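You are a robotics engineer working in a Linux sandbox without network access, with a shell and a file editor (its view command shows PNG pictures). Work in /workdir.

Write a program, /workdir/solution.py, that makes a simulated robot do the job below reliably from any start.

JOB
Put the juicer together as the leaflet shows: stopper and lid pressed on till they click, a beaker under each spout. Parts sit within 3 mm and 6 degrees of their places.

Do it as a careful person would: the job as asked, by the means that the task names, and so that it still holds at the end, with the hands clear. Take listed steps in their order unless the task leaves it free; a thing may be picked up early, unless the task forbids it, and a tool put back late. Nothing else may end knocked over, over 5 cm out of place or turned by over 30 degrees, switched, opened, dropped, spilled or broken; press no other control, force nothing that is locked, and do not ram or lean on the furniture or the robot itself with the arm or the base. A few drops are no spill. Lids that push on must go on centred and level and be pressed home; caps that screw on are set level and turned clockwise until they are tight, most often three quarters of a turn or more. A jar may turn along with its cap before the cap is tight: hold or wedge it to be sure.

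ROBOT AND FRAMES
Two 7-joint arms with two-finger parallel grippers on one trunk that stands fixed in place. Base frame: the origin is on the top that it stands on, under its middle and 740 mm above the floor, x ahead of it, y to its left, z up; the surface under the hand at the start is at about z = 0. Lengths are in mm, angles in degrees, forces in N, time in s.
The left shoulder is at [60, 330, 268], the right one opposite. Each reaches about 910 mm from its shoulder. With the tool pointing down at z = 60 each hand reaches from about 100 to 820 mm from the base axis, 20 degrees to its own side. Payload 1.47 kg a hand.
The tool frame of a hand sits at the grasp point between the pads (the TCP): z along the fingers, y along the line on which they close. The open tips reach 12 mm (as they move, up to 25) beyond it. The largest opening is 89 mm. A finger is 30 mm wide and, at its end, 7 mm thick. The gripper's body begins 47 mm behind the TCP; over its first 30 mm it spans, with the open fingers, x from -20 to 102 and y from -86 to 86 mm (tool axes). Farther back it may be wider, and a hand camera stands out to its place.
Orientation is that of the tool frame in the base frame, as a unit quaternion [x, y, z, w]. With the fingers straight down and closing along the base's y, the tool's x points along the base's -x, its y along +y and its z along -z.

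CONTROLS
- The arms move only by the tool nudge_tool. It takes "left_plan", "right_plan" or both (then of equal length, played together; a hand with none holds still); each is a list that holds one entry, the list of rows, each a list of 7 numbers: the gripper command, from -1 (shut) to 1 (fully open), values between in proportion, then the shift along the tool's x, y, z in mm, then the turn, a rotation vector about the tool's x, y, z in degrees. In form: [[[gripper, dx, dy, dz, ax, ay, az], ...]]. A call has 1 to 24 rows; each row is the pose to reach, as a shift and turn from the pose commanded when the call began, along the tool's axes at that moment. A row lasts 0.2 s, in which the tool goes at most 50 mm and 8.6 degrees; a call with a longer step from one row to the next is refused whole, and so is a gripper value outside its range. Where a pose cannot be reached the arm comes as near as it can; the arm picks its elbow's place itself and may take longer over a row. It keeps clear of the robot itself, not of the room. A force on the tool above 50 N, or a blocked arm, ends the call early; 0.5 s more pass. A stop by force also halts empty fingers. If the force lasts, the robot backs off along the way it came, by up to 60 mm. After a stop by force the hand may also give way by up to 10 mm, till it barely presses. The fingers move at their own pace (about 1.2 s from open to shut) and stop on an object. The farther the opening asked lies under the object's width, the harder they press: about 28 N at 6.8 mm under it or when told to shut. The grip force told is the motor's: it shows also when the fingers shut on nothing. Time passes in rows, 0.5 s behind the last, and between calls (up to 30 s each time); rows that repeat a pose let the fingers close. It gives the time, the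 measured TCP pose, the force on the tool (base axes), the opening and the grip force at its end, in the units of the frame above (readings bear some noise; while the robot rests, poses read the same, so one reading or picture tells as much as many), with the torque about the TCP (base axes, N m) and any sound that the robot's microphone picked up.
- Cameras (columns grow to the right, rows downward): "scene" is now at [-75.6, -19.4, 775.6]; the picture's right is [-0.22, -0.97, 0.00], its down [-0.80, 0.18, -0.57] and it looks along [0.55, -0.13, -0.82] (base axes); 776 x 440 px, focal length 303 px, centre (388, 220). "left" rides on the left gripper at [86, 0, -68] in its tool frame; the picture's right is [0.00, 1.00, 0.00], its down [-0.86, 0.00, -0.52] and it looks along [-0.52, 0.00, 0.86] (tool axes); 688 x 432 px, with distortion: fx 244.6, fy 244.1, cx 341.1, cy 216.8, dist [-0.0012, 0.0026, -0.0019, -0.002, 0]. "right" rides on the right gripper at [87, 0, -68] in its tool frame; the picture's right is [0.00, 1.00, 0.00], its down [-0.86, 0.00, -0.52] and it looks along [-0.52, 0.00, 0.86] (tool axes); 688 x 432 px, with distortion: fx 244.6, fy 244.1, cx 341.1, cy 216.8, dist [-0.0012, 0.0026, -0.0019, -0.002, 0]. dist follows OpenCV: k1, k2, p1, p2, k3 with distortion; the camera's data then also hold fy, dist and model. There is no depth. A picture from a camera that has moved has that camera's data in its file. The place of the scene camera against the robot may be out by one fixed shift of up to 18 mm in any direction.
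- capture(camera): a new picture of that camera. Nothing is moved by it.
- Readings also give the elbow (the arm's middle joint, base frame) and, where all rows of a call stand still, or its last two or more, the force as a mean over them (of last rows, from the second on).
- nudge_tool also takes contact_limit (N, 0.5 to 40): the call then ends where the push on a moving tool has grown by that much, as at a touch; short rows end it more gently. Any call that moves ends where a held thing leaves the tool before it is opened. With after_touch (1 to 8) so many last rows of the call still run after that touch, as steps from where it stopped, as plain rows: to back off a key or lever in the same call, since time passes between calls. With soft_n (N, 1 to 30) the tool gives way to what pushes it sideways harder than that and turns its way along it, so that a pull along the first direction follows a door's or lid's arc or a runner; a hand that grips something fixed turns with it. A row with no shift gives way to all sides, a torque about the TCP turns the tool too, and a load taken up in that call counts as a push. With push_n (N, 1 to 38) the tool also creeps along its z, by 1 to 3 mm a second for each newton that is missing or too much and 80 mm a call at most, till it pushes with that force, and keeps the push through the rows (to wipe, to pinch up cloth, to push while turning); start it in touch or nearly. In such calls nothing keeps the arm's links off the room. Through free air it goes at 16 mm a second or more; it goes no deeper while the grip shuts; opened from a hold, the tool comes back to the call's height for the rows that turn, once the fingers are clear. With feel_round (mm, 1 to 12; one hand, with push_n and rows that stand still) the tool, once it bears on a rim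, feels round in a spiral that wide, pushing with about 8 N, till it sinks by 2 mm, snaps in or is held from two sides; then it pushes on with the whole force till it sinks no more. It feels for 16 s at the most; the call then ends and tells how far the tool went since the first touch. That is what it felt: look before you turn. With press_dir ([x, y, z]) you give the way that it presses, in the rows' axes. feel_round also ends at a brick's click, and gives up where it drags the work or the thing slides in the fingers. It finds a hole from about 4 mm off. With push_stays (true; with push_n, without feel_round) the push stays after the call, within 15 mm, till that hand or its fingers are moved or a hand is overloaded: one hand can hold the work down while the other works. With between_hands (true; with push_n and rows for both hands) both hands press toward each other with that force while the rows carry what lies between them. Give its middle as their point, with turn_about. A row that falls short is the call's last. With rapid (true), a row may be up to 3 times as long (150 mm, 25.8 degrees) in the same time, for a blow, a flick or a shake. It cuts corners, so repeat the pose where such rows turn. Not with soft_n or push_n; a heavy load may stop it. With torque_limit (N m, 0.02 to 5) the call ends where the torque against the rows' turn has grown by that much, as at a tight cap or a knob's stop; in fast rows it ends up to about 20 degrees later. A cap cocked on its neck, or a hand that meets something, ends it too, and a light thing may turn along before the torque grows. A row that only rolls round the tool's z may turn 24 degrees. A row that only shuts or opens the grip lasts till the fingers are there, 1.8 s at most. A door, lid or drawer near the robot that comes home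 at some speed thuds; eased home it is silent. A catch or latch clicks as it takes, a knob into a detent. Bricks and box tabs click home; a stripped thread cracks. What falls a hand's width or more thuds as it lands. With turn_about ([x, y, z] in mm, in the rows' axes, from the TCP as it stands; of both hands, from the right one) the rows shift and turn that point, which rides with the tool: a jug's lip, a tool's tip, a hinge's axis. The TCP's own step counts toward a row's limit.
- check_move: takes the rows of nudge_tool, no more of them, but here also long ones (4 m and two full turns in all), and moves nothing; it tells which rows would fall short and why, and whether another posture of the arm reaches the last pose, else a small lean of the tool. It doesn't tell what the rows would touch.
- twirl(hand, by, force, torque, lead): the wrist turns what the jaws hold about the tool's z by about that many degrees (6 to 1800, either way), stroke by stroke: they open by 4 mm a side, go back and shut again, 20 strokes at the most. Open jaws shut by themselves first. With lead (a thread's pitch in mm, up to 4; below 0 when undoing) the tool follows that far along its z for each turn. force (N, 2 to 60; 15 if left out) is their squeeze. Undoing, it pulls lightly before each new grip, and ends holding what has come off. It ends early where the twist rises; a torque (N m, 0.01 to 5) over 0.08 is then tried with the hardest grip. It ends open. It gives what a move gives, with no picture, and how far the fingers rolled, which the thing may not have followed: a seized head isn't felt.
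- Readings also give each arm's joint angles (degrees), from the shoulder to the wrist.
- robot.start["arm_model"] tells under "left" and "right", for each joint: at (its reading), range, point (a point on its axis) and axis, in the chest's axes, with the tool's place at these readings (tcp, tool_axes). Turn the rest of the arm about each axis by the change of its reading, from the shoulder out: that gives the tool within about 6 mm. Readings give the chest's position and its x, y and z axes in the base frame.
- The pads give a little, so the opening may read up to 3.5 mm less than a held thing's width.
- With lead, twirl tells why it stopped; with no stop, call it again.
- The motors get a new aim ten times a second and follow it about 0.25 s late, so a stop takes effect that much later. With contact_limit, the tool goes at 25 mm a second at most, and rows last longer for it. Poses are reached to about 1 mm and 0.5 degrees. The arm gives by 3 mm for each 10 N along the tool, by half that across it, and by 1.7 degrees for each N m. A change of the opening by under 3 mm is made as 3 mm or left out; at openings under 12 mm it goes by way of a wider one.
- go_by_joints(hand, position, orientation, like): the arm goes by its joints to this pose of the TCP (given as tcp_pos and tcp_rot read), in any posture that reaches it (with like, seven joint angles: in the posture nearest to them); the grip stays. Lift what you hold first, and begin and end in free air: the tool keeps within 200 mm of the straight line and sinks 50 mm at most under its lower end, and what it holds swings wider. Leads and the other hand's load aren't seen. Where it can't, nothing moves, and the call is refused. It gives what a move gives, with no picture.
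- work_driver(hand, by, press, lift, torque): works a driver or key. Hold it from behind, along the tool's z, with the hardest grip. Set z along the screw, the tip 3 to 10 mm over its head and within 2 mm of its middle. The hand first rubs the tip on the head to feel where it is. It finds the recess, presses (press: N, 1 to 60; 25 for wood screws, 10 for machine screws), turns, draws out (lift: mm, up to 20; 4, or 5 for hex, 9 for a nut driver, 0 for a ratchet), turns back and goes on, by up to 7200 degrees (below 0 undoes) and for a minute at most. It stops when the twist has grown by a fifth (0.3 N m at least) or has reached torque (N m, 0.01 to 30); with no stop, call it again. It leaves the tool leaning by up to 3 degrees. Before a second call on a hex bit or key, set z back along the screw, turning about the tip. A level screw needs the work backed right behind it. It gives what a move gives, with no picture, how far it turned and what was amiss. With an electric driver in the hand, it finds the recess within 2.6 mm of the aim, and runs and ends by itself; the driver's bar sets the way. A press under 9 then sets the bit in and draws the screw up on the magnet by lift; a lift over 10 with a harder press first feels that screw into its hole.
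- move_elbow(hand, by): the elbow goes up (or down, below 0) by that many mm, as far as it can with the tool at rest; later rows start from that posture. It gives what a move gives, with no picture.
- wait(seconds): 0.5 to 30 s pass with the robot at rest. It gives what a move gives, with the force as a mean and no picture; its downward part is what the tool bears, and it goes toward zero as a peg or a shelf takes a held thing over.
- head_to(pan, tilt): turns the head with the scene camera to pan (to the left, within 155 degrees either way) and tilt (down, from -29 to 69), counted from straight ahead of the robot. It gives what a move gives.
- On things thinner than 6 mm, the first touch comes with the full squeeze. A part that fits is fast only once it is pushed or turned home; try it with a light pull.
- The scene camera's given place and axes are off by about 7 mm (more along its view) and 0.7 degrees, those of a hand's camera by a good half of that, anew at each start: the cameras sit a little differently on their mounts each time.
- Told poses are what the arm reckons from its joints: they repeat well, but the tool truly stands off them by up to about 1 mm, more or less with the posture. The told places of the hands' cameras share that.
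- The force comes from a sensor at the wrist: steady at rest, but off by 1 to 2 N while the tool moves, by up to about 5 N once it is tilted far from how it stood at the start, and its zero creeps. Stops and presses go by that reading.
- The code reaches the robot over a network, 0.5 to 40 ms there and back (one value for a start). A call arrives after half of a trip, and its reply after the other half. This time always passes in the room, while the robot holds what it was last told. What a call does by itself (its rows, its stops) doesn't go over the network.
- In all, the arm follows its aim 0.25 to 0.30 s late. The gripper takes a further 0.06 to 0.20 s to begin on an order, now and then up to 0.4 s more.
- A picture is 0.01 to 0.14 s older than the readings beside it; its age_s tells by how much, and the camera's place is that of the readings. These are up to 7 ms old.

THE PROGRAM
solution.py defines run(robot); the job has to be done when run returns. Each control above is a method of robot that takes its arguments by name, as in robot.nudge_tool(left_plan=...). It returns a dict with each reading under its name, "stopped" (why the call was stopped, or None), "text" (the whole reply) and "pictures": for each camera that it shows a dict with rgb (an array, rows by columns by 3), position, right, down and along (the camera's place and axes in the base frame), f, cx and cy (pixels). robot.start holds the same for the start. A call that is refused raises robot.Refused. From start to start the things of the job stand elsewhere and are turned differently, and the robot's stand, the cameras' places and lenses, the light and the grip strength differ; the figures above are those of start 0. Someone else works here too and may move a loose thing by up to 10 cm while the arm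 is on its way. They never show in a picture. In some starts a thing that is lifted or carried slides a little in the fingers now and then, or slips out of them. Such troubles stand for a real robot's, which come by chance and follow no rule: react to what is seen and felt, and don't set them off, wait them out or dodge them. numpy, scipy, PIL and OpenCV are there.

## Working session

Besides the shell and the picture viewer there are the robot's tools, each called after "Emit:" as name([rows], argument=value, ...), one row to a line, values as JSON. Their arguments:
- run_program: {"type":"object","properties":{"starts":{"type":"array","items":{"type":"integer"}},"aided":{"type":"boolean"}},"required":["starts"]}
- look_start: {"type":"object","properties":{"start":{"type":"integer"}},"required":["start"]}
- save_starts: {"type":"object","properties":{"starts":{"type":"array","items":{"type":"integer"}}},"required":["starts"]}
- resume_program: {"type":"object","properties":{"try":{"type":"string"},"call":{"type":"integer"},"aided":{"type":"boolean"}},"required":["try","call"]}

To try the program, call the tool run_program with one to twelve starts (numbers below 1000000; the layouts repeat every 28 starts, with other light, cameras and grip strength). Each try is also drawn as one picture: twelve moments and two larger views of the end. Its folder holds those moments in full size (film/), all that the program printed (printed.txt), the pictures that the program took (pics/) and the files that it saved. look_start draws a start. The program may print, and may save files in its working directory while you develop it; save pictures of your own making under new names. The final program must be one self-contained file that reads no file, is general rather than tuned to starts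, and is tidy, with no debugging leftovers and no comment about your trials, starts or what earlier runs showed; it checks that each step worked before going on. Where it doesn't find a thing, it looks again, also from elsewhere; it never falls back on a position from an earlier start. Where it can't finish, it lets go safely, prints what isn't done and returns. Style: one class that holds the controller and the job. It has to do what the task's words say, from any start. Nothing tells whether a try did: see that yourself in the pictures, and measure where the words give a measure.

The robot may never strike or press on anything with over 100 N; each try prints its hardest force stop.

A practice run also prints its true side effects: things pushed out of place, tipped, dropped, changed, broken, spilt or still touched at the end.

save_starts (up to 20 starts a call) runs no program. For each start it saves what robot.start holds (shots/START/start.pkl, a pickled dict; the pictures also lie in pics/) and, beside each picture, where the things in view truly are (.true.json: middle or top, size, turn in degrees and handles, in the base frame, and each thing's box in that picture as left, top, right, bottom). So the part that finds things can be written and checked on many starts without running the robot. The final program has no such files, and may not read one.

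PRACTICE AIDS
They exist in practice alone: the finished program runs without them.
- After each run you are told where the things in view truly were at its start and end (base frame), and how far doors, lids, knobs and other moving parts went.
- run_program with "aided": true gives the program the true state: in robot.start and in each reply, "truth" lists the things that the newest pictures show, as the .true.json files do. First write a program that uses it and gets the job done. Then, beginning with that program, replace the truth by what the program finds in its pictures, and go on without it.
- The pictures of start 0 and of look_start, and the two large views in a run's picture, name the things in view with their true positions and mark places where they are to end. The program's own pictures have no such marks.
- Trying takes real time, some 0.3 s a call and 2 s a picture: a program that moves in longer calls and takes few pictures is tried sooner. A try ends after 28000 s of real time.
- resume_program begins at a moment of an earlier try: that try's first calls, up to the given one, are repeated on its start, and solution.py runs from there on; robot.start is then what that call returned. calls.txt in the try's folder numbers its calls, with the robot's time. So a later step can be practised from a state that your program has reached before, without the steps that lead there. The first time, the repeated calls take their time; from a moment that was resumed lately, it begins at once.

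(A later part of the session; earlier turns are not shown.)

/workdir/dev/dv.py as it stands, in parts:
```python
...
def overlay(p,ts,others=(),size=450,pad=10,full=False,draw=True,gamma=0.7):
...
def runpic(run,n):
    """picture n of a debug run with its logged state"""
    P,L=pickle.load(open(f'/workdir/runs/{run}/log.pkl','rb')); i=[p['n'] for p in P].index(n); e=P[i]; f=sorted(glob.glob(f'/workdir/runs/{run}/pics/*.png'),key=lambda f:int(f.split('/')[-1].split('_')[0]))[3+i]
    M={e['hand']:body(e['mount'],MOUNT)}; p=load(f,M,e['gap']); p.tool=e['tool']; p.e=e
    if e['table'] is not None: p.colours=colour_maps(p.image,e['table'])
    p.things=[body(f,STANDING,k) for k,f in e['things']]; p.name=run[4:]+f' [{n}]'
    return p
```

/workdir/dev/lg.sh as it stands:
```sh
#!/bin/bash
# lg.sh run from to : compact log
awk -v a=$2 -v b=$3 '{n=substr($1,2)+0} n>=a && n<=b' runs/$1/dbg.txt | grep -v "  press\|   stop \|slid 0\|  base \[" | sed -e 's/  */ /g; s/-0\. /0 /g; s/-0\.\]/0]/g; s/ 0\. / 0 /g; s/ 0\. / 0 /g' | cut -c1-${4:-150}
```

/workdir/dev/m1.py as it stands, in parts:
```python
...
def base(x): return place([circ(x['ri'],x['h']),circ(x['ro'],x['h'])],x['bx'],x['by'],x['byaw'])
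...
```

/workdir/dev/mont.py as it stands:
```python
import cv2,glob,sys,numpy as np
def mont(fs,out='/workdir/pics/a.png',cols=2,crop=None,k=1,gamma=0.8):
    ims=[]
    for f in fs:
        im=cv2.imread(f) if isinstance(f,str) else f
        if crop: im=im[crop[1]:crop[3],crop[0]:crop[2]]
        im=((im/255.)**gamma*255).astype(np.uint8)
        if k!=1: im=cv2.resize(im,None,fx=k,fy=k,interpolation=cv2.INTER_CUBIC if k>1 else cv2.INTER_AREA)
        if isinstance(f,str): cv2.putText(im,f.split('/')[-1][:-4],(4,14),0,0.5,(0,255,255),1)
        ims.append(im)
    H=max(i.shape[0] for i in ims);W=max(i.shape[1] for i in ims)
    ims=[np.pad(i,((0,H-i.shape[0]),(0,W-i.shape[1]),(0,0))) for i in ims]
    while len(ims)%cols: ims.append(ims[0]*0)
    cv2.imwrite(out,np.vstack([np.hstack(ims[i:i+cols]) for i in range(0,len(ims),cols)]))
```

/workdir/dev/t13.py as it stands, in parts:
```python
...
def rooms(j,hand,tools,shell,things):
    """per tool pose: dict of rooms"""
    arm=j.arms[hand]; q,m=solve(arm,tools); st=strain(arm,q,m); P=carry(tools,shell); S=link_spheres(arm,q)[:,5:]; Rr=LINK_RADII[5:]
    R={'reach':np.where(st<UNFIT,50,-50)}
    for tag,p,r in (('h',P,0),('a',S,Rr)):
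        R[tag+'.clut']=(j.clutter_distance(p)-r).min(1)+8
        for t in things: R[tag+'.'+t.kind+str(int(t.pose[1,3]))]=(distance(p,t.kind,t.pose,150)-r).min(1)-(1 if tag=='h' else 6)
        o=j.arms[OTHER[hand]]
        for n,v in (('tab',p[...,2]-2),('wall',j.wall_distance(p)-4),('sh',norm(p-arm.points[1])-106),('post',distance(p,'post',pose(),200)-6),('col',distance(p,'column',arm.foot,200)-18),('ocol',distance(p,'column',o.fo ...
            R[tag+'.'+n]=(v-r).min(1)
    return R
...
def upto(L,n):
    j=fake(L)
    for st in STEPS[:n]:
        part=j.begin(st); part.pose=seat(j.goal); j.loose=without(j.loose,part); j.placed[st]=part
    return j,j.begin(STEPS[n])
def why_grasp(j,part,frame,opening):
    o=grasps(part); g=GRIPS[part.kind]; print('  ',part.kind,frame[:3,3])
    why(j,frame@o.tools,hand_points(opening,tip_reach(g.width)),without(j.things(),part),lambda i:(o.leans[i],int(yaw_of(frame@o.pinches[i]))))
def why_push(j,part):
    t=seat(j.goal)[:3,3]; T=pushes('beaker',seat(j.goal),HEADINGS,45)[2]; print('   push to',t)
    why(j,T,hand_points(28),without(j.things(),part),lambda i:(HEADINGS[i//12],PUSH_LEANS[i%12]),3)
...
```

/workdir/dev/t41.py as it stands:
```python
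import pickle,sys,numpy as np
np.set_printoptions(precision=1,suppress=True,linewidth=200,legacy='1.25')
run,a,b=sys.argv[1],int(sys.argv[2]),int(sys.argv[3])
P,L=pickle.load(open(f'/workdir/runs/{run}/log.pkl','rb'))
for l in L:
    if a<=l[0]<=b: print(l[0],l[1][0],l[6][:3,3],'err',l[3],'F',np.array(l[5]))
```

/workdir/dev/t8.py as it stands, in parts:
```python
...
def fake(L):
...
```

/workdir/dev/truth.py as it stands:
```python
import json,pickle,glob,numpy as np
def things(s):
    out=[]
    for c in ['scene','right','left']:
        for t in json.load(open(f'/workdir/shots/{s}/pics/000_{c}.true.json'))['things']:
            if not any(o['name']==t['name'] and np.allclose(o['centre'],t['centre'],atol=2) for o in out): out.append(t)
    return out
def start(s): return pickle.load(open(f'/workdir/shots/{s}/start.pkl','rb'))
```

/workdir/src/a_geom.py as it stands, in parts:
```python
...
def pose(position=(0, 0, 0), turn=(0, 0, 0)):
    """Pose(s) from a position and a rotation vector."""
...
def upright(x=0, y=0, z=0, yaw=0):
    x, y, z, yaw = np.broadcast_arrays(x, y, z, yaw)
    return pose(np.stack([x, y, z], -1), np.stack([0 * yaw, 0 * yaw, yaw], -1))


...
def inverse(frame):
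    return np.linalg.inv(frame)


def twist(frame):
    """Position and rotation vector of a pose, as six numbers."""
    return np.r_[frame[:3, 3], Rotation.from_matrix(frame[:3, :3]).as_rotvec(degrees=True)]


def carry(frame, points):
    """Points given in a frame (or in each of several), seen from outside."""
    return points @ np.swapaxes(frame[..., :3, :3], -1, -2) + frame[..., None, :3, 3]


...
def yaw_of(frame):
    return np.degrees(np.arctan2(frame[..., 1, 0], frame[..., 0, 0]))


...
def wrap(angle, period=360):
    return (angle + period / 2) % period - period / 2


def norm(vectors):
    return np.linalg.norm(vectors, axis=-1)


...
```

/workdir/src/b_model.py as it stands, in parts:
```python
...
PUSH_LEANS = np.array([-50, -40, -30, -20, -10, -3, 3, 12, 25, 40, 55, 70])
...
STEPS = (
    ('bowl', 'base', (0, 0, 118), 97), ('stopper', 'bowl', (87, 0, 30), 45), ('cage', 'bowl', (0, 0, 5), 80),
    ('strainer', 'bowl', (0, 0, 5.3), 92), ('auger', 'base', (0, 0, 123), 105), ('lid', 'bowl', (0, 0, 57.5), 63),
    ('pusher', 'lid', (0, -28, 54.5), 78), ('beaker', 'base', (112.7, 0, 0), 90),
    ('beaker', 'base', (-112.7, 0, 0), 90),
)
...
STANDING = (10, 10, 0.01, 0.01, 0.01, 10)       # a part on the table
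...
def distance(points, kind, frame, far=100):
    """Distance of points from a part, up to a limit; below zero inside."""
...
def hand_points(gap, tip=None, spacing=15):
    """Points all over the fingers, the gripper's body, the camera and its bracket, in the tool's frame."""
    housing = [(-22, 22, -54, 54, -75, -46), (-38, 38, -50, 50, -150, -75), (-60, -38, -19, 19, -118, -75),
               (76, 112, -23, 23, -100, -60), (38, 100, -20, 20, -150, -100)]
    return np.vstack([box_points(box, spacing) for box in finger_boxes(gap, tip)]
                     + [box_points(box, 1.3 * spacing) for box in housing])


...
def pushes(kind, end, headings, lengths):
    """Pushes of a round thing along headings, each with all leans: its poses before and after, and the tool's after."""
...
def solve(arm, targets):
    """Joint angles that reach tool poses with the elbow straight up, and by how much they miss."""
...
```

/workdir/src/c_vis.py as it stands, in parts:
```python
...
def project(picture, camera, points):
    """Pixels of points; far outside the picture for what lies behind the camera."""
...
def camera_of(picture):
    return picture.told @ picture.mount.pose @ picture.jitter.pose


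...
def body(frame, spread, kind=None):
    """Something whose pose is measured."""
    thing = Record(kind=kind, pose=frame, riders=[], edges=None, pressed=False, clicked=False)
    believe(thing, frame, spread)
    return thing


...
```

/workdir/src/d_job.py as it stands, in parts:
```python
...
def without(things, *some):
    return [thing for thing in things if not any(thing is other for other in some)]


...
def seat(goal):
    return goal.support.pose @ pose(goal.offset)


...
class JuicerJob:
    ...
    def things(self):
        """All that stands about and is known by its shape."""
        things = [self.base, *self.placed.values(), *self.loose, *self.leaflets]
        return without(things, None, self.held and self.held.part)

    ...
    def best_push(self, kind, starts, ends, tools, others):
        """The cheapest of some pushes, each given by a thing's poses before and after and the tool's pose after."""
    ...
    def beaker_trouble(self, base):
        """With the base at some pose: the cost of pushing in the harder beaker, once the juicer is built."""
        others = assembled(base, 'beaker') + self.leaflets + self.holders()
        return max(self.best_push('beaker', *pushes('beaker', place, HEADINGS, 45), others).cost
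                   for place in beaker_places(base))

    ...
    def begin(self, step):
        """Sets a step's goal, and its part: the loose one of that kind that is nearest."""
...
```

View /workdir/runs/020_start147/film.png

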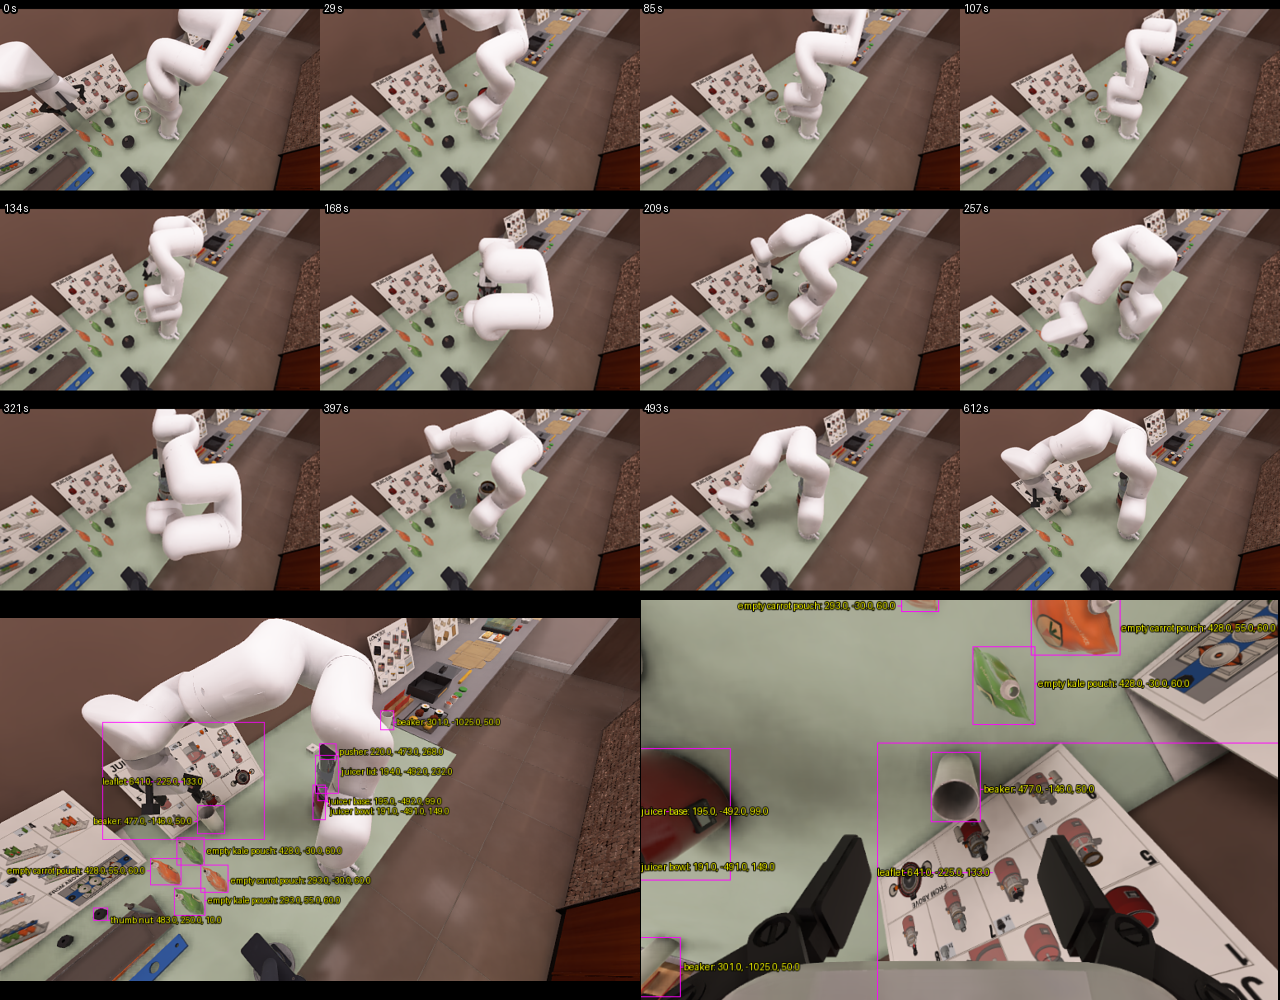

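```bash
cd /workdir; ls -d runs/*start35 runs/*start63 runs/*start7 2>/dev/null; for r in runs/*start63 runs/*start35; do echo $r; grep -n "push \|sits beaker\|TROUBLE\|LANDED\|== done beaker" $r/dbg.txt 2>/dev/null | cut -c1-170 | tail -22; done; cat dev/t38.py
```

```text
runs/009_start35
runs/016_start63
runs/018_start63
runs/016_start63
46:[74] TROUBLE the stopper cannot be set down there as it sits in the fingers
63:[111] TROUBLE the stopper cannot be set down there as it sits in the fingers
80:[148] TROUBLE the stopper cannot be set down there as it sits in the fingers
95:[183] TROUBLE the stopper cannot be set down there as it sits in the fingers
290:[463]   push starts [(16, 214), (17, 13), (18, 2), (18, 216), (19, 17), (20, 3)]
306:[500] sits beaker 2 [ 11.1 -72.2  -0. ] tilt 0.0 turn 24.2
307:[500] push right 9.4 [-52.1 -51.2]
310:[510] LANDED right [ 2.7  2.   0.5  0.2 -0.2  0.4] [ 19.4 -20.5  -2.7 172.  -20.1  66.2 -13.2] None
311:[511] LANDED right [ 1.8  2.5 -0.3  0.  -0.   0.1] [ 23.7  -3.9   1.2 156.4 -13.7  66.3  -9.9] None
312:[513] LANDED right [ 2.7  2.1  0.2  0.  -0.   0.1] [ 24.  -17.8   1.8 152.8 -11.7  83.5 -13.8] None
317:[521] sits beaker 2 [-3.  -4.3  0. ] tilt 0.0 turn 98.8
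318:[521] push right 104.4 [-5.3 -0.1]
320:[521]   push starts [(16, 214), (17, 13), (18, 216), (18, 2), (19, 17), (20, 3)]
322:[521] TROUBLE no hand can bring the beaker to its place
331:[564]   push starts []
333:[564] TROUBLE no hand can bring the beaker to its place
335:[597] LANDED left [ 4.1 -5.6 -1.4  1.6 -0.2  0.1] [-55.5  21.9  -0.9  60.4  -0.4  96.3  33.6] [-57.1  25.    0.   55.1  -0.   99.9  32.9]
336:[597] TROUBLE the left arm did not get there: None
346:[641]   push starts []
348:[641] TROUBLE no hand can bring the beaker to its place
runs/018_start63
178:[327] push right 105.1 [-0.6  3.5]
180:[327]   push starts [(15, 219), (16, 210), (17, 211), (18, 3), (18, 214), (20, 1), (20, 5), (22, 1)]
182:[327] TROUBLE no hand can bring the beaker to its place
191:[366]   push starts []
193:[366] TROUBLE no hand can bring the beaker to its place
195:[406] LANDED left [ 3.9 -5.7 -1.3  1.5 -0.4 -0. ] [-55.2  21.7  -1.5  60.7   0.   96.1  33.4] [-57.1  25.    0.   55.1  -0.   99.9  32.9]
197:[407] LANDED left [115.4 -34.1  -4.3  -1.   -4.9 174.8] [-55.9  18.4  -1.3  66.3  -0.6  92.2  27.8] [ -69.6   17.     0.    66.8   -0.    96.2 -159.6]
205:[412]   push starts []
207:[412] TROUBLE no hand can bring the beaker to its place
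209:[416] LANDED right [ 0.9  0.9 -0.7 -0.2  0.2  0.1] [-37.1  -2.4  20.1  89.5   0.5  92.8  12.9] [-15.1  -2.3  -1.5  89.6  -0.1  92.8  13.4]
241:[470]   push starts []
243:[470] TROUBLE no hand can bring the beaker to its place
253:[517]   push starts []
255:[517] TROUBLE no hand can bring the beaker to its place
269:[566] LANDED left [ 4.5 -6.  -2.   1.4 -0.2 -0. ] [-53.7  22.1  -3.7  60.2   0.8  96.5  33. ] [-57.1  25.    0.   55.1  -0.   99.9  32.9]
271:[567] LANDED left [115.8 -34.1  -4.   -1.9  -5.3 174.4] [-54.5  17.8  -3.4  67.2   0.5  91.4  26.8] [ -69.6   17.     0.    66.8   -0.    96.2 -159.6]
280:[572]   push starts []
282:[572] TROUBLE no hand can bring the beaker to its place
328:[651]   push starts []
330:[651] TROUBLE no hand can bring the beaker to its place
339:[699]   push starts []
341:[699] TROUBLE no hand can bring the beaker to its place
runs/009_start35
from dv import *
np.set_printoptions(precision=1,suppress=True,linewidth=200,legacy='1.25')
P=hand_points(28,spacing=10); rows=[]
for d in sorted(glob.glob('/workdir/runs/01[3-9]_*')):
    try: _,L=pickle.load(open(d+'/log.pkl','rb')); arms=pickle.load(open(d+'/map1.pkl','rb'))[3]
    except Exception as e: continue
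    best=[]
    for l in L:
        if len(l)<7: continue
        a=arms[l[1]]; W=carry(l[6],P)
        for name,kind,fr in (('own','column',a.foot),('post','post',pose()),('oth','column',arms[OTHER[l[1]]].foot)):
            c=distance(W,kind,fr,200)
            if c.min()<(50 if name!='oth' else 70): rows.append((name,c.min(),d[-12:],l[0],l[1][0],norm(l[3][:2]).round(1),P[c.argmin()],W[c.argmin()]))
seen=set()
for r in sorted(rows,key=lambda r:r[:2]):
    k=(r[0],r[2],r[5]>2)
    if k not in seen: seen.add(k); print(r[0],round(r[1]),*r[2:])
```

```bash
cd /workdir; sed -i "s/arm.foot,200)-18/arm.foot,200)-38/" dev/t13.py; cd dev; cat > t42.py <<'E'
from t13 import *
j=fake(7); j.begin(STEPS[0]); base=j.base; print(base.pose[:2,3],yaw_of(base.pose),j.beaker_trouble(base.pose))
for turn in range(100,321,20):
    end=base.pose@upright(yaw=turn)@upright(x=44,yaw=-turn)
    S,E,T=pushes('base',end,[yaw_of(end)+turn],44)
    print('turn',turn,'world',round(wrap(yaw_of(end)+turn)),'trouble',round(j.beaker_trouble(end)),'push',round(j.best_push('base',S,E,T,without(j.things(),base)).cost))
    if 160<=turn<=280:
        back=(S-E)[:,:3,3]*(58/44); T0=pose(back)@T
        ok=distance(carry(inverse(E)@T,hand_points(50)),'base',pose(),10).min(1)>-4
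        for hand in ('right',):
            R=rooms(j,hand,T0,hand_points(50),without(j.things(),base)); M=np.array(list(R.values())); w=np.where(ok,M.min(0),-999)
            for i in np.argsort(-w)[:2]: print('    ',hand,PUSH_LEANS[i],ok[i],{k:round(float(v[i])) for k,v in R.items() if v[i]<15},solve(j.arms[hand],T0[i:i+1])[0][0])
j,p=upto(7,7); why_push(j,p); why_grasp(j,p,seat(j.goal),68); print(j.arms['right'].limits.T)
E
OMP_NUM_THREADS=1 python3 t42.py
```

```text
[ 199. -489.] 126.0 19.240393291730147
turn 100 world -134 trouble 106 push 4
turn 120 world -114 trouble 15 push 10
turn 140 world -94 trouble 11 push 110
turn 160 world -74 trouble 8 push 106
     right 55 True {'reach': -50, 'h.cage-293': -2, 'h.sh': -22, 'h.col': -57, 'a.sh': -53, 'a.col': -25} [ 63. -27.   0. 187. -36.  71. 166.]
     right 70 True {'reach': -50, 'h.cage-293': -3, 'h.sh': -2, 'h.col': -60, 'a.sh': 7, 'a.col': -14} [  69.    8.    0.  175.  -37.   68. -179.]
turn 180 world -54 trouble 4 push 112
     right 70 True {'reach': -50, 'h.sh': -34, 'h.col': -87, 'a.clut': 7, 'a.sh': -36, 'a.col': -73} [ 114.    4.    0.  183.  -13.   63. -178.]
     right 12 True {'reach': -50, 'h.sh': -36, 'h.col': -63, 'a.clut': -10, 'a.tab': -100, 'a.sh': -111, 'a.col': -85} [  26. -190.    0.  198.  -45.  163.   35.]
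turn 200 world -34 trouble 3 push 111
     right -20 True {'reach': -50, 'h.sh': -35, 'h.col': -68, 'a.tab': -83, 'a.sh': -77, 'a.col': -70} [-222. -171.    0.  189.   55.  185.   48.]
     right 70 True {'reach': -50, 'h.clut': 2, 'h.sh': -25, 'h.col': -83, 'a.clut': -85, 'a.sh': -20, 'a.col': -50} [174.   5.   0. 180.  29.  65. 177.]
turn 220 world -14 trouble 3 push 213
     right -40 True {'reach': -50, 'h.clut': -20, 'h.sh': -9, 'h.col': -35, 'a.clut': -52, 'a.sh': -70, 'a.col': -3} [-136.  -54.    0.  190.   35.   72.   38.]
     right 40 True {'reach': -50, 'h.sh': -9, 'h.col': -35, 'a.clut': -52, 'a.sh': -70, 'a.col': -3} [-137.  -54.    0.  190.   35.   72. -142.]
turn 240 world 6 trouble 3 push 308
     right -50 False {'h.clut': -31, 'h.tab': 9, 'a.clut': -89} [-125.   -9.    0.  169.   40.   65.   17.]
     right -40 False {'h.clut': -24, 'a.clut': -58, 'a.sh': 9} [-118.  -23.    0.  174.   38.   60.   27.]
turn 260 world 26 trouble 3 push 213
     right -50 False {'h.clut': -20, 'h.tab': 9, 'a.clut': -71} [-111.    2.    0.  155.   34.   68.   17.]
     right -40 False {'h.clut': -14, 'a.clut': -42} [-106.   -8.    0.  161.   33.   61.   23.]
turn 280 world 46 trouble 5 push 203
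     right -50 False {'h.tab': 9, 'a.clut': -7} [-99.  11.   0. 143.  28.  73.  16.]
     right -40 False {'a.clut': 12} [-95.   2.   0. 149.  27.  65.  20.]
turn 300 world 66 trouble 15 push 203
turn 320 world 86 trouble 117 push 3
   push to [ 133. -398.    0.]
     right (210, -40) {'h.base-488': 2, 'h.col': 0}
     right (210, -50) {'h.base-488': 4, 'h.tab': 6, 'h.col': -1}
     right (210, -30) {'h.base-488': -4, 'h.bowl-488': 11, 'h.col': 1, 'a.sh': 2}
     left (195, -30) {'h.base-488': -9, 'h.bowl-488': -3, 'h.stopper-418': 12, 'h.cage-488': -1, 'h.strainer-488': 9, 'h.lid-488': -1, 'h.ocol': -6}
     left (210, -30) {'h.base-488': -4, 'h.bowl-488': 11, 'h.ocol': -11, 'h.oarm': 0, 'a.oarm': -3}
     left (210, -40) {'h.base-488': 2, 'h.ocol': -12}
   beaker [ 133. -398.    0.]
     right (-75, 171) {'h.base-488': -21, 'h.bowl-488': -3, 'h.cage-488': -1, 'h.strainer-488': -13, 'h.auger-488': -8, 'h.lid-488': 0, 'h.tab': -5, 'h.col': -20, 'a.base-488': 4, 'a.bowl-488': 11}
     right (-60, 171) {'h.base-488': -16, 'h.bowl-488': -4, 'h.stopper-418': 14, 'h.cage-488': -3, 'h.strainer-488': -14, 'h.auger-488': -13, 'h.lid-488': -15, 'h.col': -22, 'a.base-488': 14, 'a.bowl-488': -1, 'a.cage-488': 5, 'a.strainer-488': 11, 'a.lid-488': -4}
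     left (-75, -144) {'h.base-488': -14, 'h.bowl-488': 3, 'h.cage-488': 8, 'h.strainer-488': 15, 'h.tab': -5, 'h.ocol': -44}
     left (75, 35) {'h.base-488': -14, 'h.bowl-488': 3, 'h.cage-488': 8, 'h.strainer-488': 15, 'h.ocol': -44, 'h.oarm': -17}
[[-175. -116. -175.   -3. -175.  -95. -175.]
 [ 175.  118.  175.  181.  175.  178.  175.]]
```

```bash
cd /workdir; cp solution.py dev/old/solution_020.py; cat > solution.py <<'E'
import numpy as np
from scipy.spatial.transform import Rotation as R
np.set_printoptions(precision=1,suppress=True,linewidth=200,legacy='1.25')
def run(robot):
    r=robot.start; h='left'
    M=R.from_quat(r[h+'_tcp_rot']).as_matrix(); p=np.array(r[h+'_tcp_pos']); print(p,M[:,2])
    d=np.array([186.6+3-p[0],-147.7-p[1],0]); d/=np.linalg.norm(d); l=M.T@d
    g=2*50/89-1
    for i in range(22):
        r=robot.nudge_tool(left_plan=[[[g,*(l*2),0,0,0],[g,*(l*4),0,0,0]]])
        print(i,4*(i+1),round((np.array(r[h+'_tcp_pos'])-p)@d,1),np.array(r[h+'_tcp_pos']),np.array(r[h+'_contact_force']),np.array(r[h+'_ft_torque']),r['stopped'])
        if r['stopped']: break
    robot.nudge_tool(left_plan=[[[g,*(-l*20),0,0,0],[g,*(-l*40),0,0,0]]])
E
```

```text
(no output)
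```

Emit:
resume_program(try="020_start142", call=36)

```text
start 142: the program ran to its end; ended at 120 s after 23 calls; force stops 0; side effects: none; picture: runs/021_start142/film.png
truly, at the start (base frame, mm): juicer base middle [189.0, -142.0, 99.0], turned -16.0 degrees; juicer bowl middle [226.0, -458.0, 31.0], turned 174.0 degrees; wiper cage middle [299.0, 34.0, 36.0], turned -85.0 degrees; strainer middle [432.0, 22.0, 43.0], turned 87.0 degrees; auger middle [168.0, 71.0, 49.0], turned 100.0 degrees; pusher middle [379.0, 134.0, 39.0], turned 87.0 degrees; beaker middle [600.0, -219.0, 50.0], turned -103.0 degrees; beaker middle [336.0, -706.0, 50.0], turned 156.0 degrees; spout stopper middle [351.0, -287.0, 13.0], turned -53.0 degrees; juicer lid middle [614.0, -460.0, 58.0], turned 26.0 degrees; leaflet middle [644.0, 125.0, 133.0], turned -90.0 degrees; empty kale pouch middle [428.0, 270.0, 60.0], turned 0.0 degrees; stopper holder middle [483.0, -390.0, 8.0], turned -90.0 degrees; empty carrot pouch middle [293.0, 270.0, 60.0], turned 0.0 degrees; empty carrot pouch middle [428.0, 355.0, 60.0], turned 0.0 degrees; empty kale pouch middle [293.0, 355.0, 60.0], turned 0.0 degrees
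truly, at the end (base frame, mm): juicer base middle [249.0, -161.0, 99.0], turned -25.0 degrees; juicer bowl middle [226.0, -458.0, 31.0], turned 174.0 degrees; wiper cage middle [299.0, 34.0, 36.0], turned -85.0 degrees; strainer middle [432.0, 22.0, 43.0], turned 87.0 degrees; auger middle [168.0, 71.0, 49.0], turned 100.0 degrees; pusher middle [379.0, 134.0, 39.0], turned 87.0 degrees; beaker middle [600.0, -219.0, 50.0], turned -103.0 degrees; beaker middle [336.0, -706.0, 50.0], turned 156.0 degrees; spout stopper middle [351.0, -287.0, 13.0], turned -53.0 degrees; juicer lid middle [614.0, -460.0, 58.0], turned 26.0 degrees; empty carrot pouch middle [293.0, 270.0, 60.0], turned 0.0 degrees; small croquette middle [223.0, -892.0, 17.0], turned -90.0 degrees; stopper holder middle [483.0, -390.0, 8.0], turned -90.0 degrees; small croquette middle [143.0, -892.0, 17.0], turned -90.0 degrees
[  90.9 -119.9   73.5] [ 0.1 -0.  -1. ]
0 4 4.2 [  94.8 -121.4   73.8] [-0.1  0.1  0.1] [ 0. -0.  0.] None
1 8 8.4 [  98.9 -122.4   73.6] [ 0.  -0.1  0.1] [ 0. -0.  0.] None
2 12 12.4 [ 102.6 -124.1   73.8] [ 0.1 -0.3  0.1] [0. 0. 0.] None
3 16 14.7 [ 105.  -124.1   73.6] [-2.7  0.7  0.7] [0.  0.  0.1] None
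4 20 14.9 [ 105.1 -124.3   73.6] [-8.8  2.7  2.3] [0.1 0.1 0.2] None
5 24 15.0 [ 105.2 -124.5   73.5] [-14.5   5.2   2.5] [0.1 0.2 0.4] None
6 28 18.2 [ 108.5 -124.6   73.4] [-15.8   6.9   3.2] [0.1 0.2 0.3] None
7 32 25.6 [ 115.3 -127.7   72.7] [-8.8  2.4  0.2] [0.  0.2 0.2] None
8 36 25.7 [ 115.6 -126.9   73.4] [-16.4   8.3   4.6] [0.1 0.2 0.2] None
9 40 31.9 [ 121.5 -129.1   72.9] [-7.7  1.5 -1.8] [ 0.  -0.3  0.1] None
10 44 36.8 [ 125.9 -131.4   73. ] [-12.7   3.2   1.3] [0.1 0.2 0.3] None
11 48 39.0 [ 128.2 -131.2   73.3] [-14.6   5.3   3.3] [0.1 0.2 0.4] None
12 52 42.0 [ 131.3 -131.3   73. ] [-16.1   7.3   3.8] [0.2 0.2 0.5] None
13 56 47.6 [ 136.4 -134.    73.1] [-13.6   2.7   0.2] [0.1 0.2 0.3] None
14 60 49.9 [ 138.7 -134.4   72.6] [-14.4   6.1   2.1] [0.2 0.2 0.5] None
15 64 55.5 [ 144.1 -135.9   72.7] [-13.4   3.4   1.1] [0.1 0.3 0.4] None
16 68 58.5 [ 147.  -136.5   72.6] [-15.3   6.9   3.7] [0.2 0.2 0.4] None
17 72 61.9 [ 150.4 -137.    72.6] [-15.4   8.5   4.8] [0.1 0.3 0.2] None
18 76 68.4 [ 156.1 -140.6   72.6] [-13.5   2.5   1. ] [0.1 0.2 0.3] None
19 80 71.5 [ 159.3 -140.7   72.8] [-13.4   4.    0.9] [0.1 0.2 0.4] None
20 84 73.3 [ 161.1 -141.2   72.8] [-16.    6.6   3.9] [0.1 0.2 0.3] None
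21 88 77.9 [ 165.5 -142.5   73. ] [-16.1   5.4   3.7] [0.  0.2 0.2] None
```

```bash
cd /workdir; for r in runs/01[3-9]_* runs/020_*; do grep -H "left the tool\|slipped\|heard.*thud" $r/dbg.txt 2>/dev/null | grep -v "lid" | sed 's/runs\///; s/\/dbg.txt//; s/STOPPED//; s/the commanded pose is now the measured one//; s/  */ /g' | cut -c1-170; done | head -70
```

```text
016_start56:[293] nudge_tool stopped in row 2 (right hand): the held thing left the tool; [ 527.4 -143.1 249.1]
016_start60:[138] TROUBLE the cage slipped out of the fingers
016_start60:[139] go_by_joints stopped (right hand): the held thing left the tool; [200.1 83.4 175.7]
016_start60:[139] TROUBLE the right arm did not get there: stopped (right hand): the held thing left the tool; 
016_start60:[163] go_by_joints stopped (right hand): the held thing left the tool; [307.6 -36.5 283.3]
016_start60:[163] heard thud
016_start60:[163] TROUBLE the right arm did not get there: stopped (right hand): the held thing left the tool; 
016_start62:[616] heard thud
016_start63:[410] nudge_tool stopped in row 1 (right hand): the held thing left the tool; [ 201.7 -493. 250.3]
016_start64:[122] nudge_tool stopped in row 2 (right hand): the held thing left the tool; [200.5 110.4 218.6]
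016_start64:[122] TROUBLE the cage slipped out of the fingers
016_start64:[290] nudge_tool stopped in row 1 (left hand): the held thing left the tool; [243.6 139.5 249.2]
016_start76:[306] nudge_tool stopped in row 2 (right hand): the held thing left the tool; [334.2 -23.5 249.3]
016_start78:[374] go_by_joints stopped (right hand): the held thing left the tool; [ 476.9 -563.7 248.8]
016_start78:[374] heard thud
016_start81:[172] go_by_joints stopped (right hand): the held thing left the tool; [361.4 202.2 252. ]
016_start81:[172] heard thud
016_start81:[172] TROUBLE the right arm did not get there: stopped (right hand): the held thing left the tool; 
016_start81:[338] nudge_tool stopped in row 2 (right hand): the held thing left the tool; [330.7 42.5 249.4]
016_start83:[249] nudge_tool stopped in row 4 (right hand): the held thing left the tool; [ 387.5 -229.9 262.2]
016_start83:[249] heard thud, thud
018_start56:[310] nudge_tool stopped in row 2 (right hand): the held thing left the tool; [ 527.4 -158.7 249. ]
018_start59:[270] nudge_tool stopped in row 1 (right hand): the held thing left the tool; [ 264.3 -174.9 249.6]
018_start60:[195] go_by_joints stopped (right hand): the held thing left the tool; [287. 102. 278.3]
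018_start60:[195] heard thud
018_start60:[195] TROUBLE the right arm did not get there: stopped (right hand): the held thing left the tool; 
018_start60:[378] nudge_tool stopped in row 2 (right hand): the held thing left the tool; [ 336.8 -324. 249.3]
018_start62:[234] nudge_tool stopped in row 2 (right hand): the held thing left the tool; [222.2 133.4 249.3]
018_start63:[221] nudge_tool stopped in row 1 (right hand): the held thing left the tool; [ 200.9 -490. 249.2]
018_start78:[244] nudge_tool stopped in row 2 (right hand): the held thing left the tool; [ 504.4 -366. 248.8]
018_start83:[275] nudge_tool stopped in row 2 (right hand): the held thing left the tool; [ 535.7 -231.9 250.1]
018_start85:[228] nudge_tool stopped in row 2 (right hand): the held thing left the tool; [ 415.9 -256. 249.2]
018_start89:[234] nudge_tool stopped in row 1 (right hand): the held thing left the tool; [242.6 65.5 250.3]
019_start120:[232] nudge_tool stopped in row 2 (right hand): the held thing left the tool; [242.5 138. 249.9]
019_start121:[230] nudge_tool stopped in row 3 (right hand): the held thing left the tool; [ 200.9 -161.4 271. ]
019_start123:[254] nudge_tool stopped in row 2 (right hand): the held thing left the tool; [266.7 51. 249.9]
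019_start127:[114] heard thud
019_start127:[115] TROUBLE the cage slipped out of the fingers
019_start127:[116] go_by_joints stopped (right hand): the held thing left the tool; [261.1 95.5 169.5]
019_start127:[218] nudge_tool stopped in row 5 (left hand): the held thing left the tool; [275.4 218.3 127.7]
019_start127:[305] nudge_tool stopped in row 2 (right hand): the held thing left the tool; [ 219.2 -107.4 248.9]
019_start128:[228] nudge_tool stopped in row 2 (right hand): the held thing left the tool; [ 427. -160.6 249.7]
019_start129:[76] heard thud
019_start129:[78] go_by_joints stopped (right hand): the held thing left the tool; [ 487.6 -377.2 127.1]
019_start129:[78] TROUBLE the right arm did not get there: stopped (right hand): the held thing left the tool; 
019_start129:[194] nudge_tool stopped in row 7 (right hand): the held thing left the tool; [251.2 68.2 139.6]
019_start129:[279] nudge_tool stopped in row 2 (right hand): the held thing left the tool; [ 291.9 -312. 249.3]
019_start131:[239] nudge_tool stopped in row 3 (right hand): the held thing left the tool; [ 317.8 -121.7 268.7]
019_start133:[222] nudge_tool stopped in row 2 (right hand): the held thing left the tool; [ 246.9 -256. 249.4]
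020_start140:[247] TROUBLE the strainer slipped out of the fingers
020_start145:[232] nudge_tool stopped in row 3 (right hand): the held thing left the tool; [242.5 65.3 272.3]
020_start147:[315] nudge_tool stopped in row 1 (right hand): the held thing left the tool; [ 199.3 -490.4 251.2]
020_start147:[318] nudge_tool stopped in row 3 (right hand): the held thing left the tool; [ 197.4 -488.4 270.8]
020_start148:[239] nudge_tool stopped in row 2 (right hand): the held thing left the tool; [272.4 61.3 249. ]
020_start149:[312] go_by_joints stopped (right hand): the held thing left the tool; [285.6 195.4 329. ]
020_start149:[312] heard thud
020_start149:[312] TROUBLE the right arm did not get there: stopped (right hand): the held thing left the tool; 
020_start152:[260] nudge_tool stopped in row 2 (right hand): the held thing left the tool; [357.3 -0.2 249.4]
020_start152:[279] nudge_tool stopped in row 7 (left hand): the held thing left the tool; [209.8 383.4 111.6]
020_start158:[224] nudge_tool stopped in row 1 (right hand): the held thing left the tool; [402.3 49.7 250.6]
020_start163:[287] nudge_tool stopped in row 2 (right hand): the held thing left the tool; [239.4 -72.3 248.4]
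```

```bash
cd /workdir; dev/lg.sh 020_start147 183 260 170 | head -60
```

```text
[183] track base+ r [183] fit 0.79 w 3363 [-0.3 0.4 0 0 0 0 ]
[183] track auger r [183] fit 0.70 w 294 [ 0.4 -0.4 0.6 -0.2 -0.2 0 ]
[183] sits auger 1 [ 0.7 -0.8 0.6] tilt 0.3 turn 0.0
[183] == done auger clock 283.1 real 520 cpu 52
[183] plan lid taking [ 8.5 316.6] setting [ 0.2 10.1]
[183] -> right 9.0 lean 0 True
[186] track lid r [186] fit 0.68 w 980 [-1.8 -0.3 0 0 0 -0.7]
[189] track lid r [189] fit 0.72 w 1006 [-0.2 0.2 0 0 0 0.4]
[194] held lid gap 48.9 first 0.93 [ 0.1 -0.1 -0.2 0.1 0 -0.4]
[198] held lid gap 48.9 steady 0.88 [-0.2 -0.3 -0.3 0 0 0 ]
[198] carry lid 0.5 turn 0 [0 0 48.] [0 0 48.]
[202] held lid gap 48.9 steady 0.82 [-1. 0.2 0.1 0 0.2 -0.1]
[202] track base+ r [202] fit 0.86 w 119 [ 0.4 -0.9 0 0 0 0 ]
[205] set lid short [ 0.7 0 19.6] [1.6, 0.7, -1.5]
[208] held lid gap 48.9 steady 0.84 [0 0.3 -0.1 0 0.4 -0.1]
[208] carry lid 0.5 turn 0 [0 0 48.] [0 0 48.]
[210] held lid gap 48.9 steady 0.85 [ 0 -0.1 -0.1 0 0.1 0.1]
[210] track base+ r [210] fit 0.99 w 108 [ 0.5 -0.9 0 0 0 0 ]
[213] set lid short [ 0.6 -0.3 19.6] [1.3, 0.3, -1.6]
[216] held lid gap 48.9 steady 0.81 [-0.1 0.1 0.3 0 0.2 -0.1]
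[216] carry lid 0.5 turn 0 [0 0 48.] [0 0 48.]
[218] held lid gap 48.9 steady 0.80 [ 0.2 0 0 0 0.2 0 ]
[218] track base+ r [218] fit 0.88 w 121 [ 0.7 -1. 0 0 0 0 ]
[222] set lid short [ 1.4 -0.1 18.5] [1.6, 0.5, -1.7]
[226] held lid gap 48.9 steady 0.77 [-0.9 -0.1 0.3 -0.1 0.2 0 ]
[226] carry lid 0.5 turn 0 [0 0 48.] [0 0 48.]
[228] held lid gap 48.9 steady 0.75 [ 0.1 0.3 0.3 0 0.1 0 ]
[228] track base+ r [228] fit 0.70 w 120 [ 0.5 -0.7 0 0 0 0 ]
[232] set lid short [ 1. 0 20.3] [0.2, -0.8, -2.0]
[236] held lid gap 48.9 steady 0.75 [-0.4 -0.1 -0.1 0 0.4 0 ]
[236] carry lid 0.5 turn 0 [0 0 48.] [0 0 48.]
[238] held lid gap 48.9 steady 0.76 [0.3 0.2 0.1 0.1 0.2 0.1]
[238] track base+ r [238] fit 0.64 w 129 [ 0.6 -0.9 0 0 0 0 ]
[242] set lid short [ 1.2 0.3 16.7] [1.5, -0.4, -1.3]
[246] held lid gap 48.9 steady 0.75 [ 0.2 -0.2 -0.2 -0.2 0.3 -0.1]
[246] carry lid 0.4 turn 0 [0 0 48.] [0 0 48.]
[248] held lid gap 48.9 steady 0.74 [ 0.2 0 0.1 0.1 0.3 0 ]
[248] track base+ r [248] fit 0.48 w 142 [ 0.3 0.1 0 0 0 0 ]
[252] set lid short [ 0.5 0.4 15.5] [0.4, -0.7, -2.1]
[255] TROUBLE the lid does not go into its place
[256] held lid gap 48.9 steady 0.53 [-0.5 -0.1 -0.3 0.1 -0.3 0.2]
[256] held lid gap 48.9 SLID 0.77 [ 2. -0.3 -0.8 0.1 4.5 0 ]
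[256] carry lid 0.0 turn 0 [ 0 0 48.] [ 0 0 48.]
[260] held lid gap 48.9 steady 0.78 [ 0.4 -0.3 0.6 -0.5 0 0 ]
```

```bash
cd /workdir/dev; sed -n 1,200p dv.py | cut -c1-220; cd ..; dev/lg.sh 020_start147 261 320 150 | head -40; python3 dev/t41.py 020_start147 203 206
```

```text
import sys,json,glob,os,time,pickle
sys.path.insert(0,'/workdir/dev')
for _f in sorted(glob.glob('/workdir/src/[a-e]_*.py')): exec(compile(open(_f).read(),_f,'exec'),globals())
from mont import mont
import truth as TR
np.set_printoptions(precision=2,suppress=True,linewidth=160)
NAMES={'juicer base':'base','juicer bowl':'bowl','wiper cage':'cage','strainer':'strainer','auger':'auger','pusher':'pusher','beaker':'beaker','spout stopper':'stopper','juicer lid':'lid'}
OFF={'base':(0,5.4),'bowl':(1,8),'lid':(0,5.5)}
def true_things(L):
    out=[]
    for t in (TR.things(L) if isinstance(L,int) else L):
        k=NAMES.get(t['name'])
        if k: out.append(body(upright(t['centre'][0],t['centre'][1],t['foot_top_z'][0],t['yaw'])@upright(*(-np.array(OFF.get(k,(0,0))))),STANDING,k))
    return out
CAM=np.eye(4); CAM[:3,:3]=Rotation.from_matrix(np.array([[0,1,0],[-0.857,0,-0.515],[-0.515,0,0.857]]).T).as_matrix(); CAM[:3,3]=[86.5,0,-68]; CAM=CAM@pose([0.04,-0.25,0.67],[-0.15,0,0])
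def load(f,mounts,gap=88.8):
    d=json.load(open(f[:-4]+'.json')); d['rgb']=cv2.imread(f)[...,::-1]; h=f[:-4].split('_')[-1]
    T=pose(d['position']); T[:3,:3]=np.array([d['right'],d['down'],d['along']]).T
    p=develop(d,h,T@inverse(CAM),gap,mounts.setdefault(h,body(pose(),MOUNT))); p.name=f.split('/')[-1][:-4]; p.rgb=d['rgb']; return p
def colourise(ps):
    for h in {p.hand for p in ps}:
        t=table_colour([p for p in ps if p.hand==h])
        for p in ps:
            if p.hand==h: p.colours=colour_maps(p.image,t); p.table=t
def overlay(p,ts,others=(),size=450,pad=10,full=False,draw=True,gamma=0.7):
    uv=np.vstack([trace(p,t.pose,*edges_in_sight(p,t,list(ts)+list(others)))[0] for t in ts])
    if full or len(uv)<3: lo=np.zeros(2,int); hi=np.array(p.image.shape[1::-1])
    else: lo=np.maximum(uv.min(0)-pad,0).astype(int); hi=np.minimum(uv.max(0)+pad,p.image.shape[1::-1]).astype(int)
    k=size/max(hi-lo)
    im=cv2.resize(p.rgb[lo[1]:hi[1],lo[0]:hi[0],::-1],None,fx=k,fy=k,interpolation=cv2.INTER_CUBIC)
    im=((im/255.)**gamma*255).astype(np.uint8)
    if draw:
        for q in uv: cv2.circle(im,tuple((((q-lo+0.5)*k-0.5)*16).astype(int)),14,(255,255,0),-1,cv2.LINE_AA,4)
    cv2.putText(im,p.name,(2,12),0,0.45,(0,255,255),1)
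    return im
def runpic(run,n):
    """picture n of a debug run with its logged state"""
    P,L=pickle.load(open(f'/workdir/runs/{run}/log.pkl','rb')); i=[p['n'] for p in P].index(n); e=P[i]; f=sorted(glob.glob(f'/workdir/runs/{run}/pics/*.png'),key=lambda f:int(f.split('/')[-1].split('_')[0]))[3+i]
    M={e['hand']:body(e['mount'],MOUNT)}; p=load(f,M,e['gap']); p.tool=e['tool']; p.e=e
    if e['table'] is not None: p.colours=colour_maps(p.image,e['table'])
    p.things=[body(f,STANDING,k) for k,f in e['things']]; p.name=run[4:]+f' [{n}]'
    return p
[265] set lid short [-0.2 0 0.7] [-0.1, -0.9, -1.8]
[276] recognise lid 0.70@[ 378.9 -360.2 57.5]t0 0.70@[ 378.9 -360.2 57.5]t0
[276] plan lid taking [0. 4.2] setting [ 4.8 10.1]
[276] -> right 5.1 lean 0 True
[279] track lid r [279] fit 0.58 w 1025 [ 0.2 0.3 0 0 0 1.3]
[282] track lid r [282] fit 0.65 w 1072 [ 0.5 0.2 0 0 0 0 ]
[287] held lid gap 48.9 first 0.84 [ 0.6 -0.4 0.2 0.2 -0.1 -1. ]
[291] held lid gap 48.9 steady 0.85 [-0.1 -0.2 0.2 -0.2 -0.1 0 ]
[291] carry lid 4.5 turn 0 [0 0 48.] [0 0 48.]
[295] held lid gap 48.9 steady 0.81 [-0.3 0.8 0 0.2 0.3 0 ]
[295] track base+ r [295] fit 0.82 w 367 [ 0.7 -0.9 0 0 0 0 ]
[295] track bowl r [295] fit 0.72 w 56 [0 -0.1 0 0 0 -0.1]
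[300] set lid short [ 1. -0.1 0.2] [0.2, -0.8, -1.6]
[305] track base+ r [305] fit 0.76 w 579 [-0.1 0.1 0 0 0 0 ]
[305] track lid r [305] fit 0.67 w 1044 [-0.1 -0.2 -0.2 0.2 -0.4 0.7]
[305] sits lid 1 [ 0.1 -0.3 -0.2] tilt 0.5 turn 0.7
[311] press_on 0.6
[315] STOPPED nudge_tool stopped in row 1 (right hand): the held thing left the tool; the commanded pose is now the measured one [ 199.3 -490.4 251.2]
[316] heard snap
[318] STOPPED nudge_tool stopped in row 3 (right hand): the held thing left the tool; the commanded pose is now the measured one [ 197.4 -488.4 270.8]
[318] == done lid clock 463.9 real 824 cpu 66
[318] plan pusher taking [0. 2.] setting [4.9 8.9]
[318] -> right 4.9 lean 0 True
[318] feeling [ 191.9 -499.7 285.7] 6.2
[319] feeling [ 185.1 -511. 300.6] 6.2
[320] feeling [ 177.4 -521.8 315.3] 6.2
203 r [ 219.7 -471.9  347.2] err [-0.3  0.2  0.2  0.2  0.2  0.3] F [-0.3 -0.3 -2.2]
204 r [ 220.1 -472.2  332.3] err [ 0.1 -0.1  0.3  0.2  0.2  0.3] F [ 0.1 -0.5 -2.1]
206 r [ 219.3 -472.2  332.1] err [-0.7 -0.1  0.1 -0.4  0.1 -0.1] F [-0.3 -0.3 -2.5]
```

```bash
cd /workdir/dev; cat > t43.py <<'E'
from dv import *
ims=[]
for n in (194,202,295):
    p=runpic('020_start147',n); k,f,tag,fit=p.e['fits'][0]; t=body(f,STANDING,k)
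    tab=project(p,camera_of(p),carry(f,np.array([[0,70,22.]])))[0]; print(n,tab, twist(inverse(p.tool)@f))
    ims.append(overlay(p,[t],size=620,pad=40))
mont(ims,cols=2)
E
python3 t43.py
```

```text
194 [339.67  36.67] [ 27.9    0.22 108.26 126.81 127.69  -0.05]
202 [339.72  36.73] [  29.48    0.14  108.34 -126.71 -127.69    0.32]
295 [254.52  66.83] [ 24.49 -12.78 107.68 154.89  91.26  -0.42]
```

View /workdir/pics/a.png

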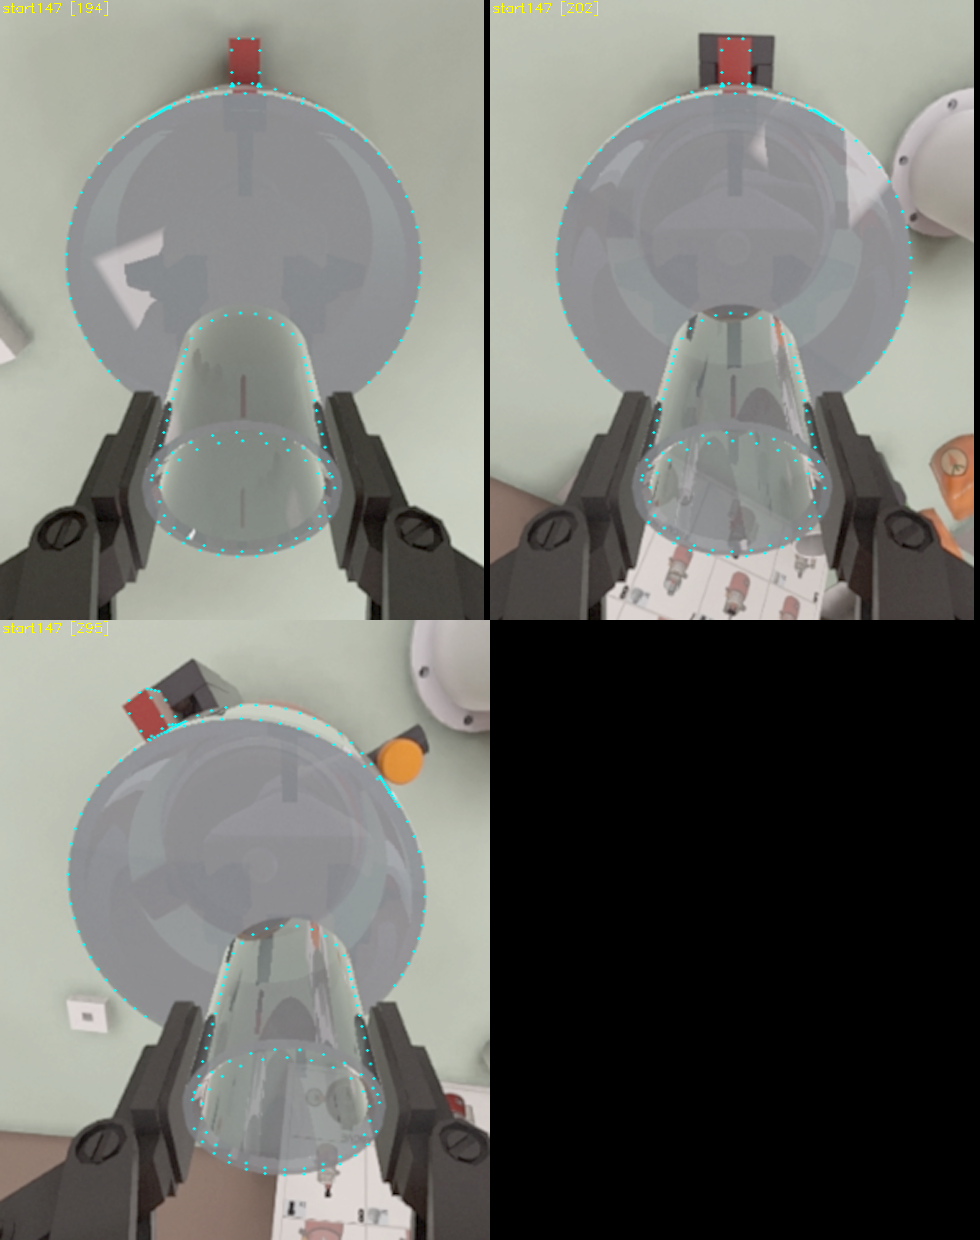

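```bash
cd /workdir; for r in runs/019_* runs/020_*; do echo -n "${r:5} "; python3 - $r <<'E'
import sys,re
out=[];w=''
for l in open(sys.argv[1]+'/dbg.txt'):
    m=re.search(r'track base\+? . \[\d+\] fit (\S+) w (\d+)',l)
    if m: w=m.group(2)
    m=re.search(r'set (\w+) short \[\s*(\S+)\s+(\S+)\s+(\S+?)\s*\]',l)
    if m and (abs(float(m.group(4)))>4.5 or m.group(1)=='lid'): out.append(f'{m.group(1)}:{float(m.group(4)):.0f}(w{w})')
print(*out)
E
done; grep -h "cage" runs/020_start158/dbg.txt | cut -c1-120; grep -o "wiper cage middle[^;]*" runs/020_start158/*.txt | head
```

```text
019_start114 
019_start120 lid:0(w255)
019_start121 lid:1(w109)
019_start123 lid:0(w340)
019_start124 
019_start126 lid:0(w279)
019_start127 lid:-0(w305)
019_start128 stopper:5(w1375) lid:-1(w319)
019_start129 stopper:6(w1777) lid:1(w208) pusher:5(w530)
019_start130 
019_start131 lid:-0(w250)
019_start133 lid:1(w351)
020_start140 
020_start142 lid:0(w149)
020_start145 stopper:6(w1422) lid:2(w168)
020_start147 lid:20(w119) lid:20(w108) lid:18(w121) lid:20(w120) lid:17(w129) lid:16(w142) lid:1(w142) lid:0(w367)
020_start148 lid:-0(w288)
020_start149 lid:1(w206)
020_start152 lid:0(w196)
020_start158 lid:0(w720)
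020_start163 auger:7(w2391) auger:5(w2359) lid:-0(w302)
020_start166 lid:22(w140) lid:1(w166)
[28]      cage 0.48@[434.8 243.6  35.5]t0 78.0 next [0.14, 0.17, 0.12]
[28] built in cage 0 0
[94] plan cage taking [2. 0.] setting [7.2 7.2]
[99] track cage l [99] fit 0.62 w 1976 [-0.  -0.4  0.  -0.   0.  -1.1]
[102] track cage l [102] fit 0.75 w 2054 [ 0.1  0.1  0.   0.  -0.  -0.1]
[107] held cage gap 6.4 first 0.86 [-0.4 -1.6  0.1 -0.1 -0.2  0.7]
[111] held cage gap 6.4 steady 0.86 [ 0.3 -0.2 -0.   0.  -0.   0. ]
[111] carry cage 8.1 turn 0 [ 0.  0. 34.] [ 0.  0. 34.]
[115] held cage gap 6.4 steady 0.82 [ 0.9 -0.1 -0.1 -0.2 -0.  -0.1]
[119] set cage short [ 0.4 -0.4 -0.2] [-0.1, 0.2, -0.4]
[124] track cage l [124] fit 0.77 w 1746 [ 0.7 -0.3  0.3  0.1  0.   0.8]
[124] sits cage 1 [ 0.6 -0.4  0.3] tilt 0.1 turn 0.8
[124] == done cage clock 197.0 real 385 cpu 44
```

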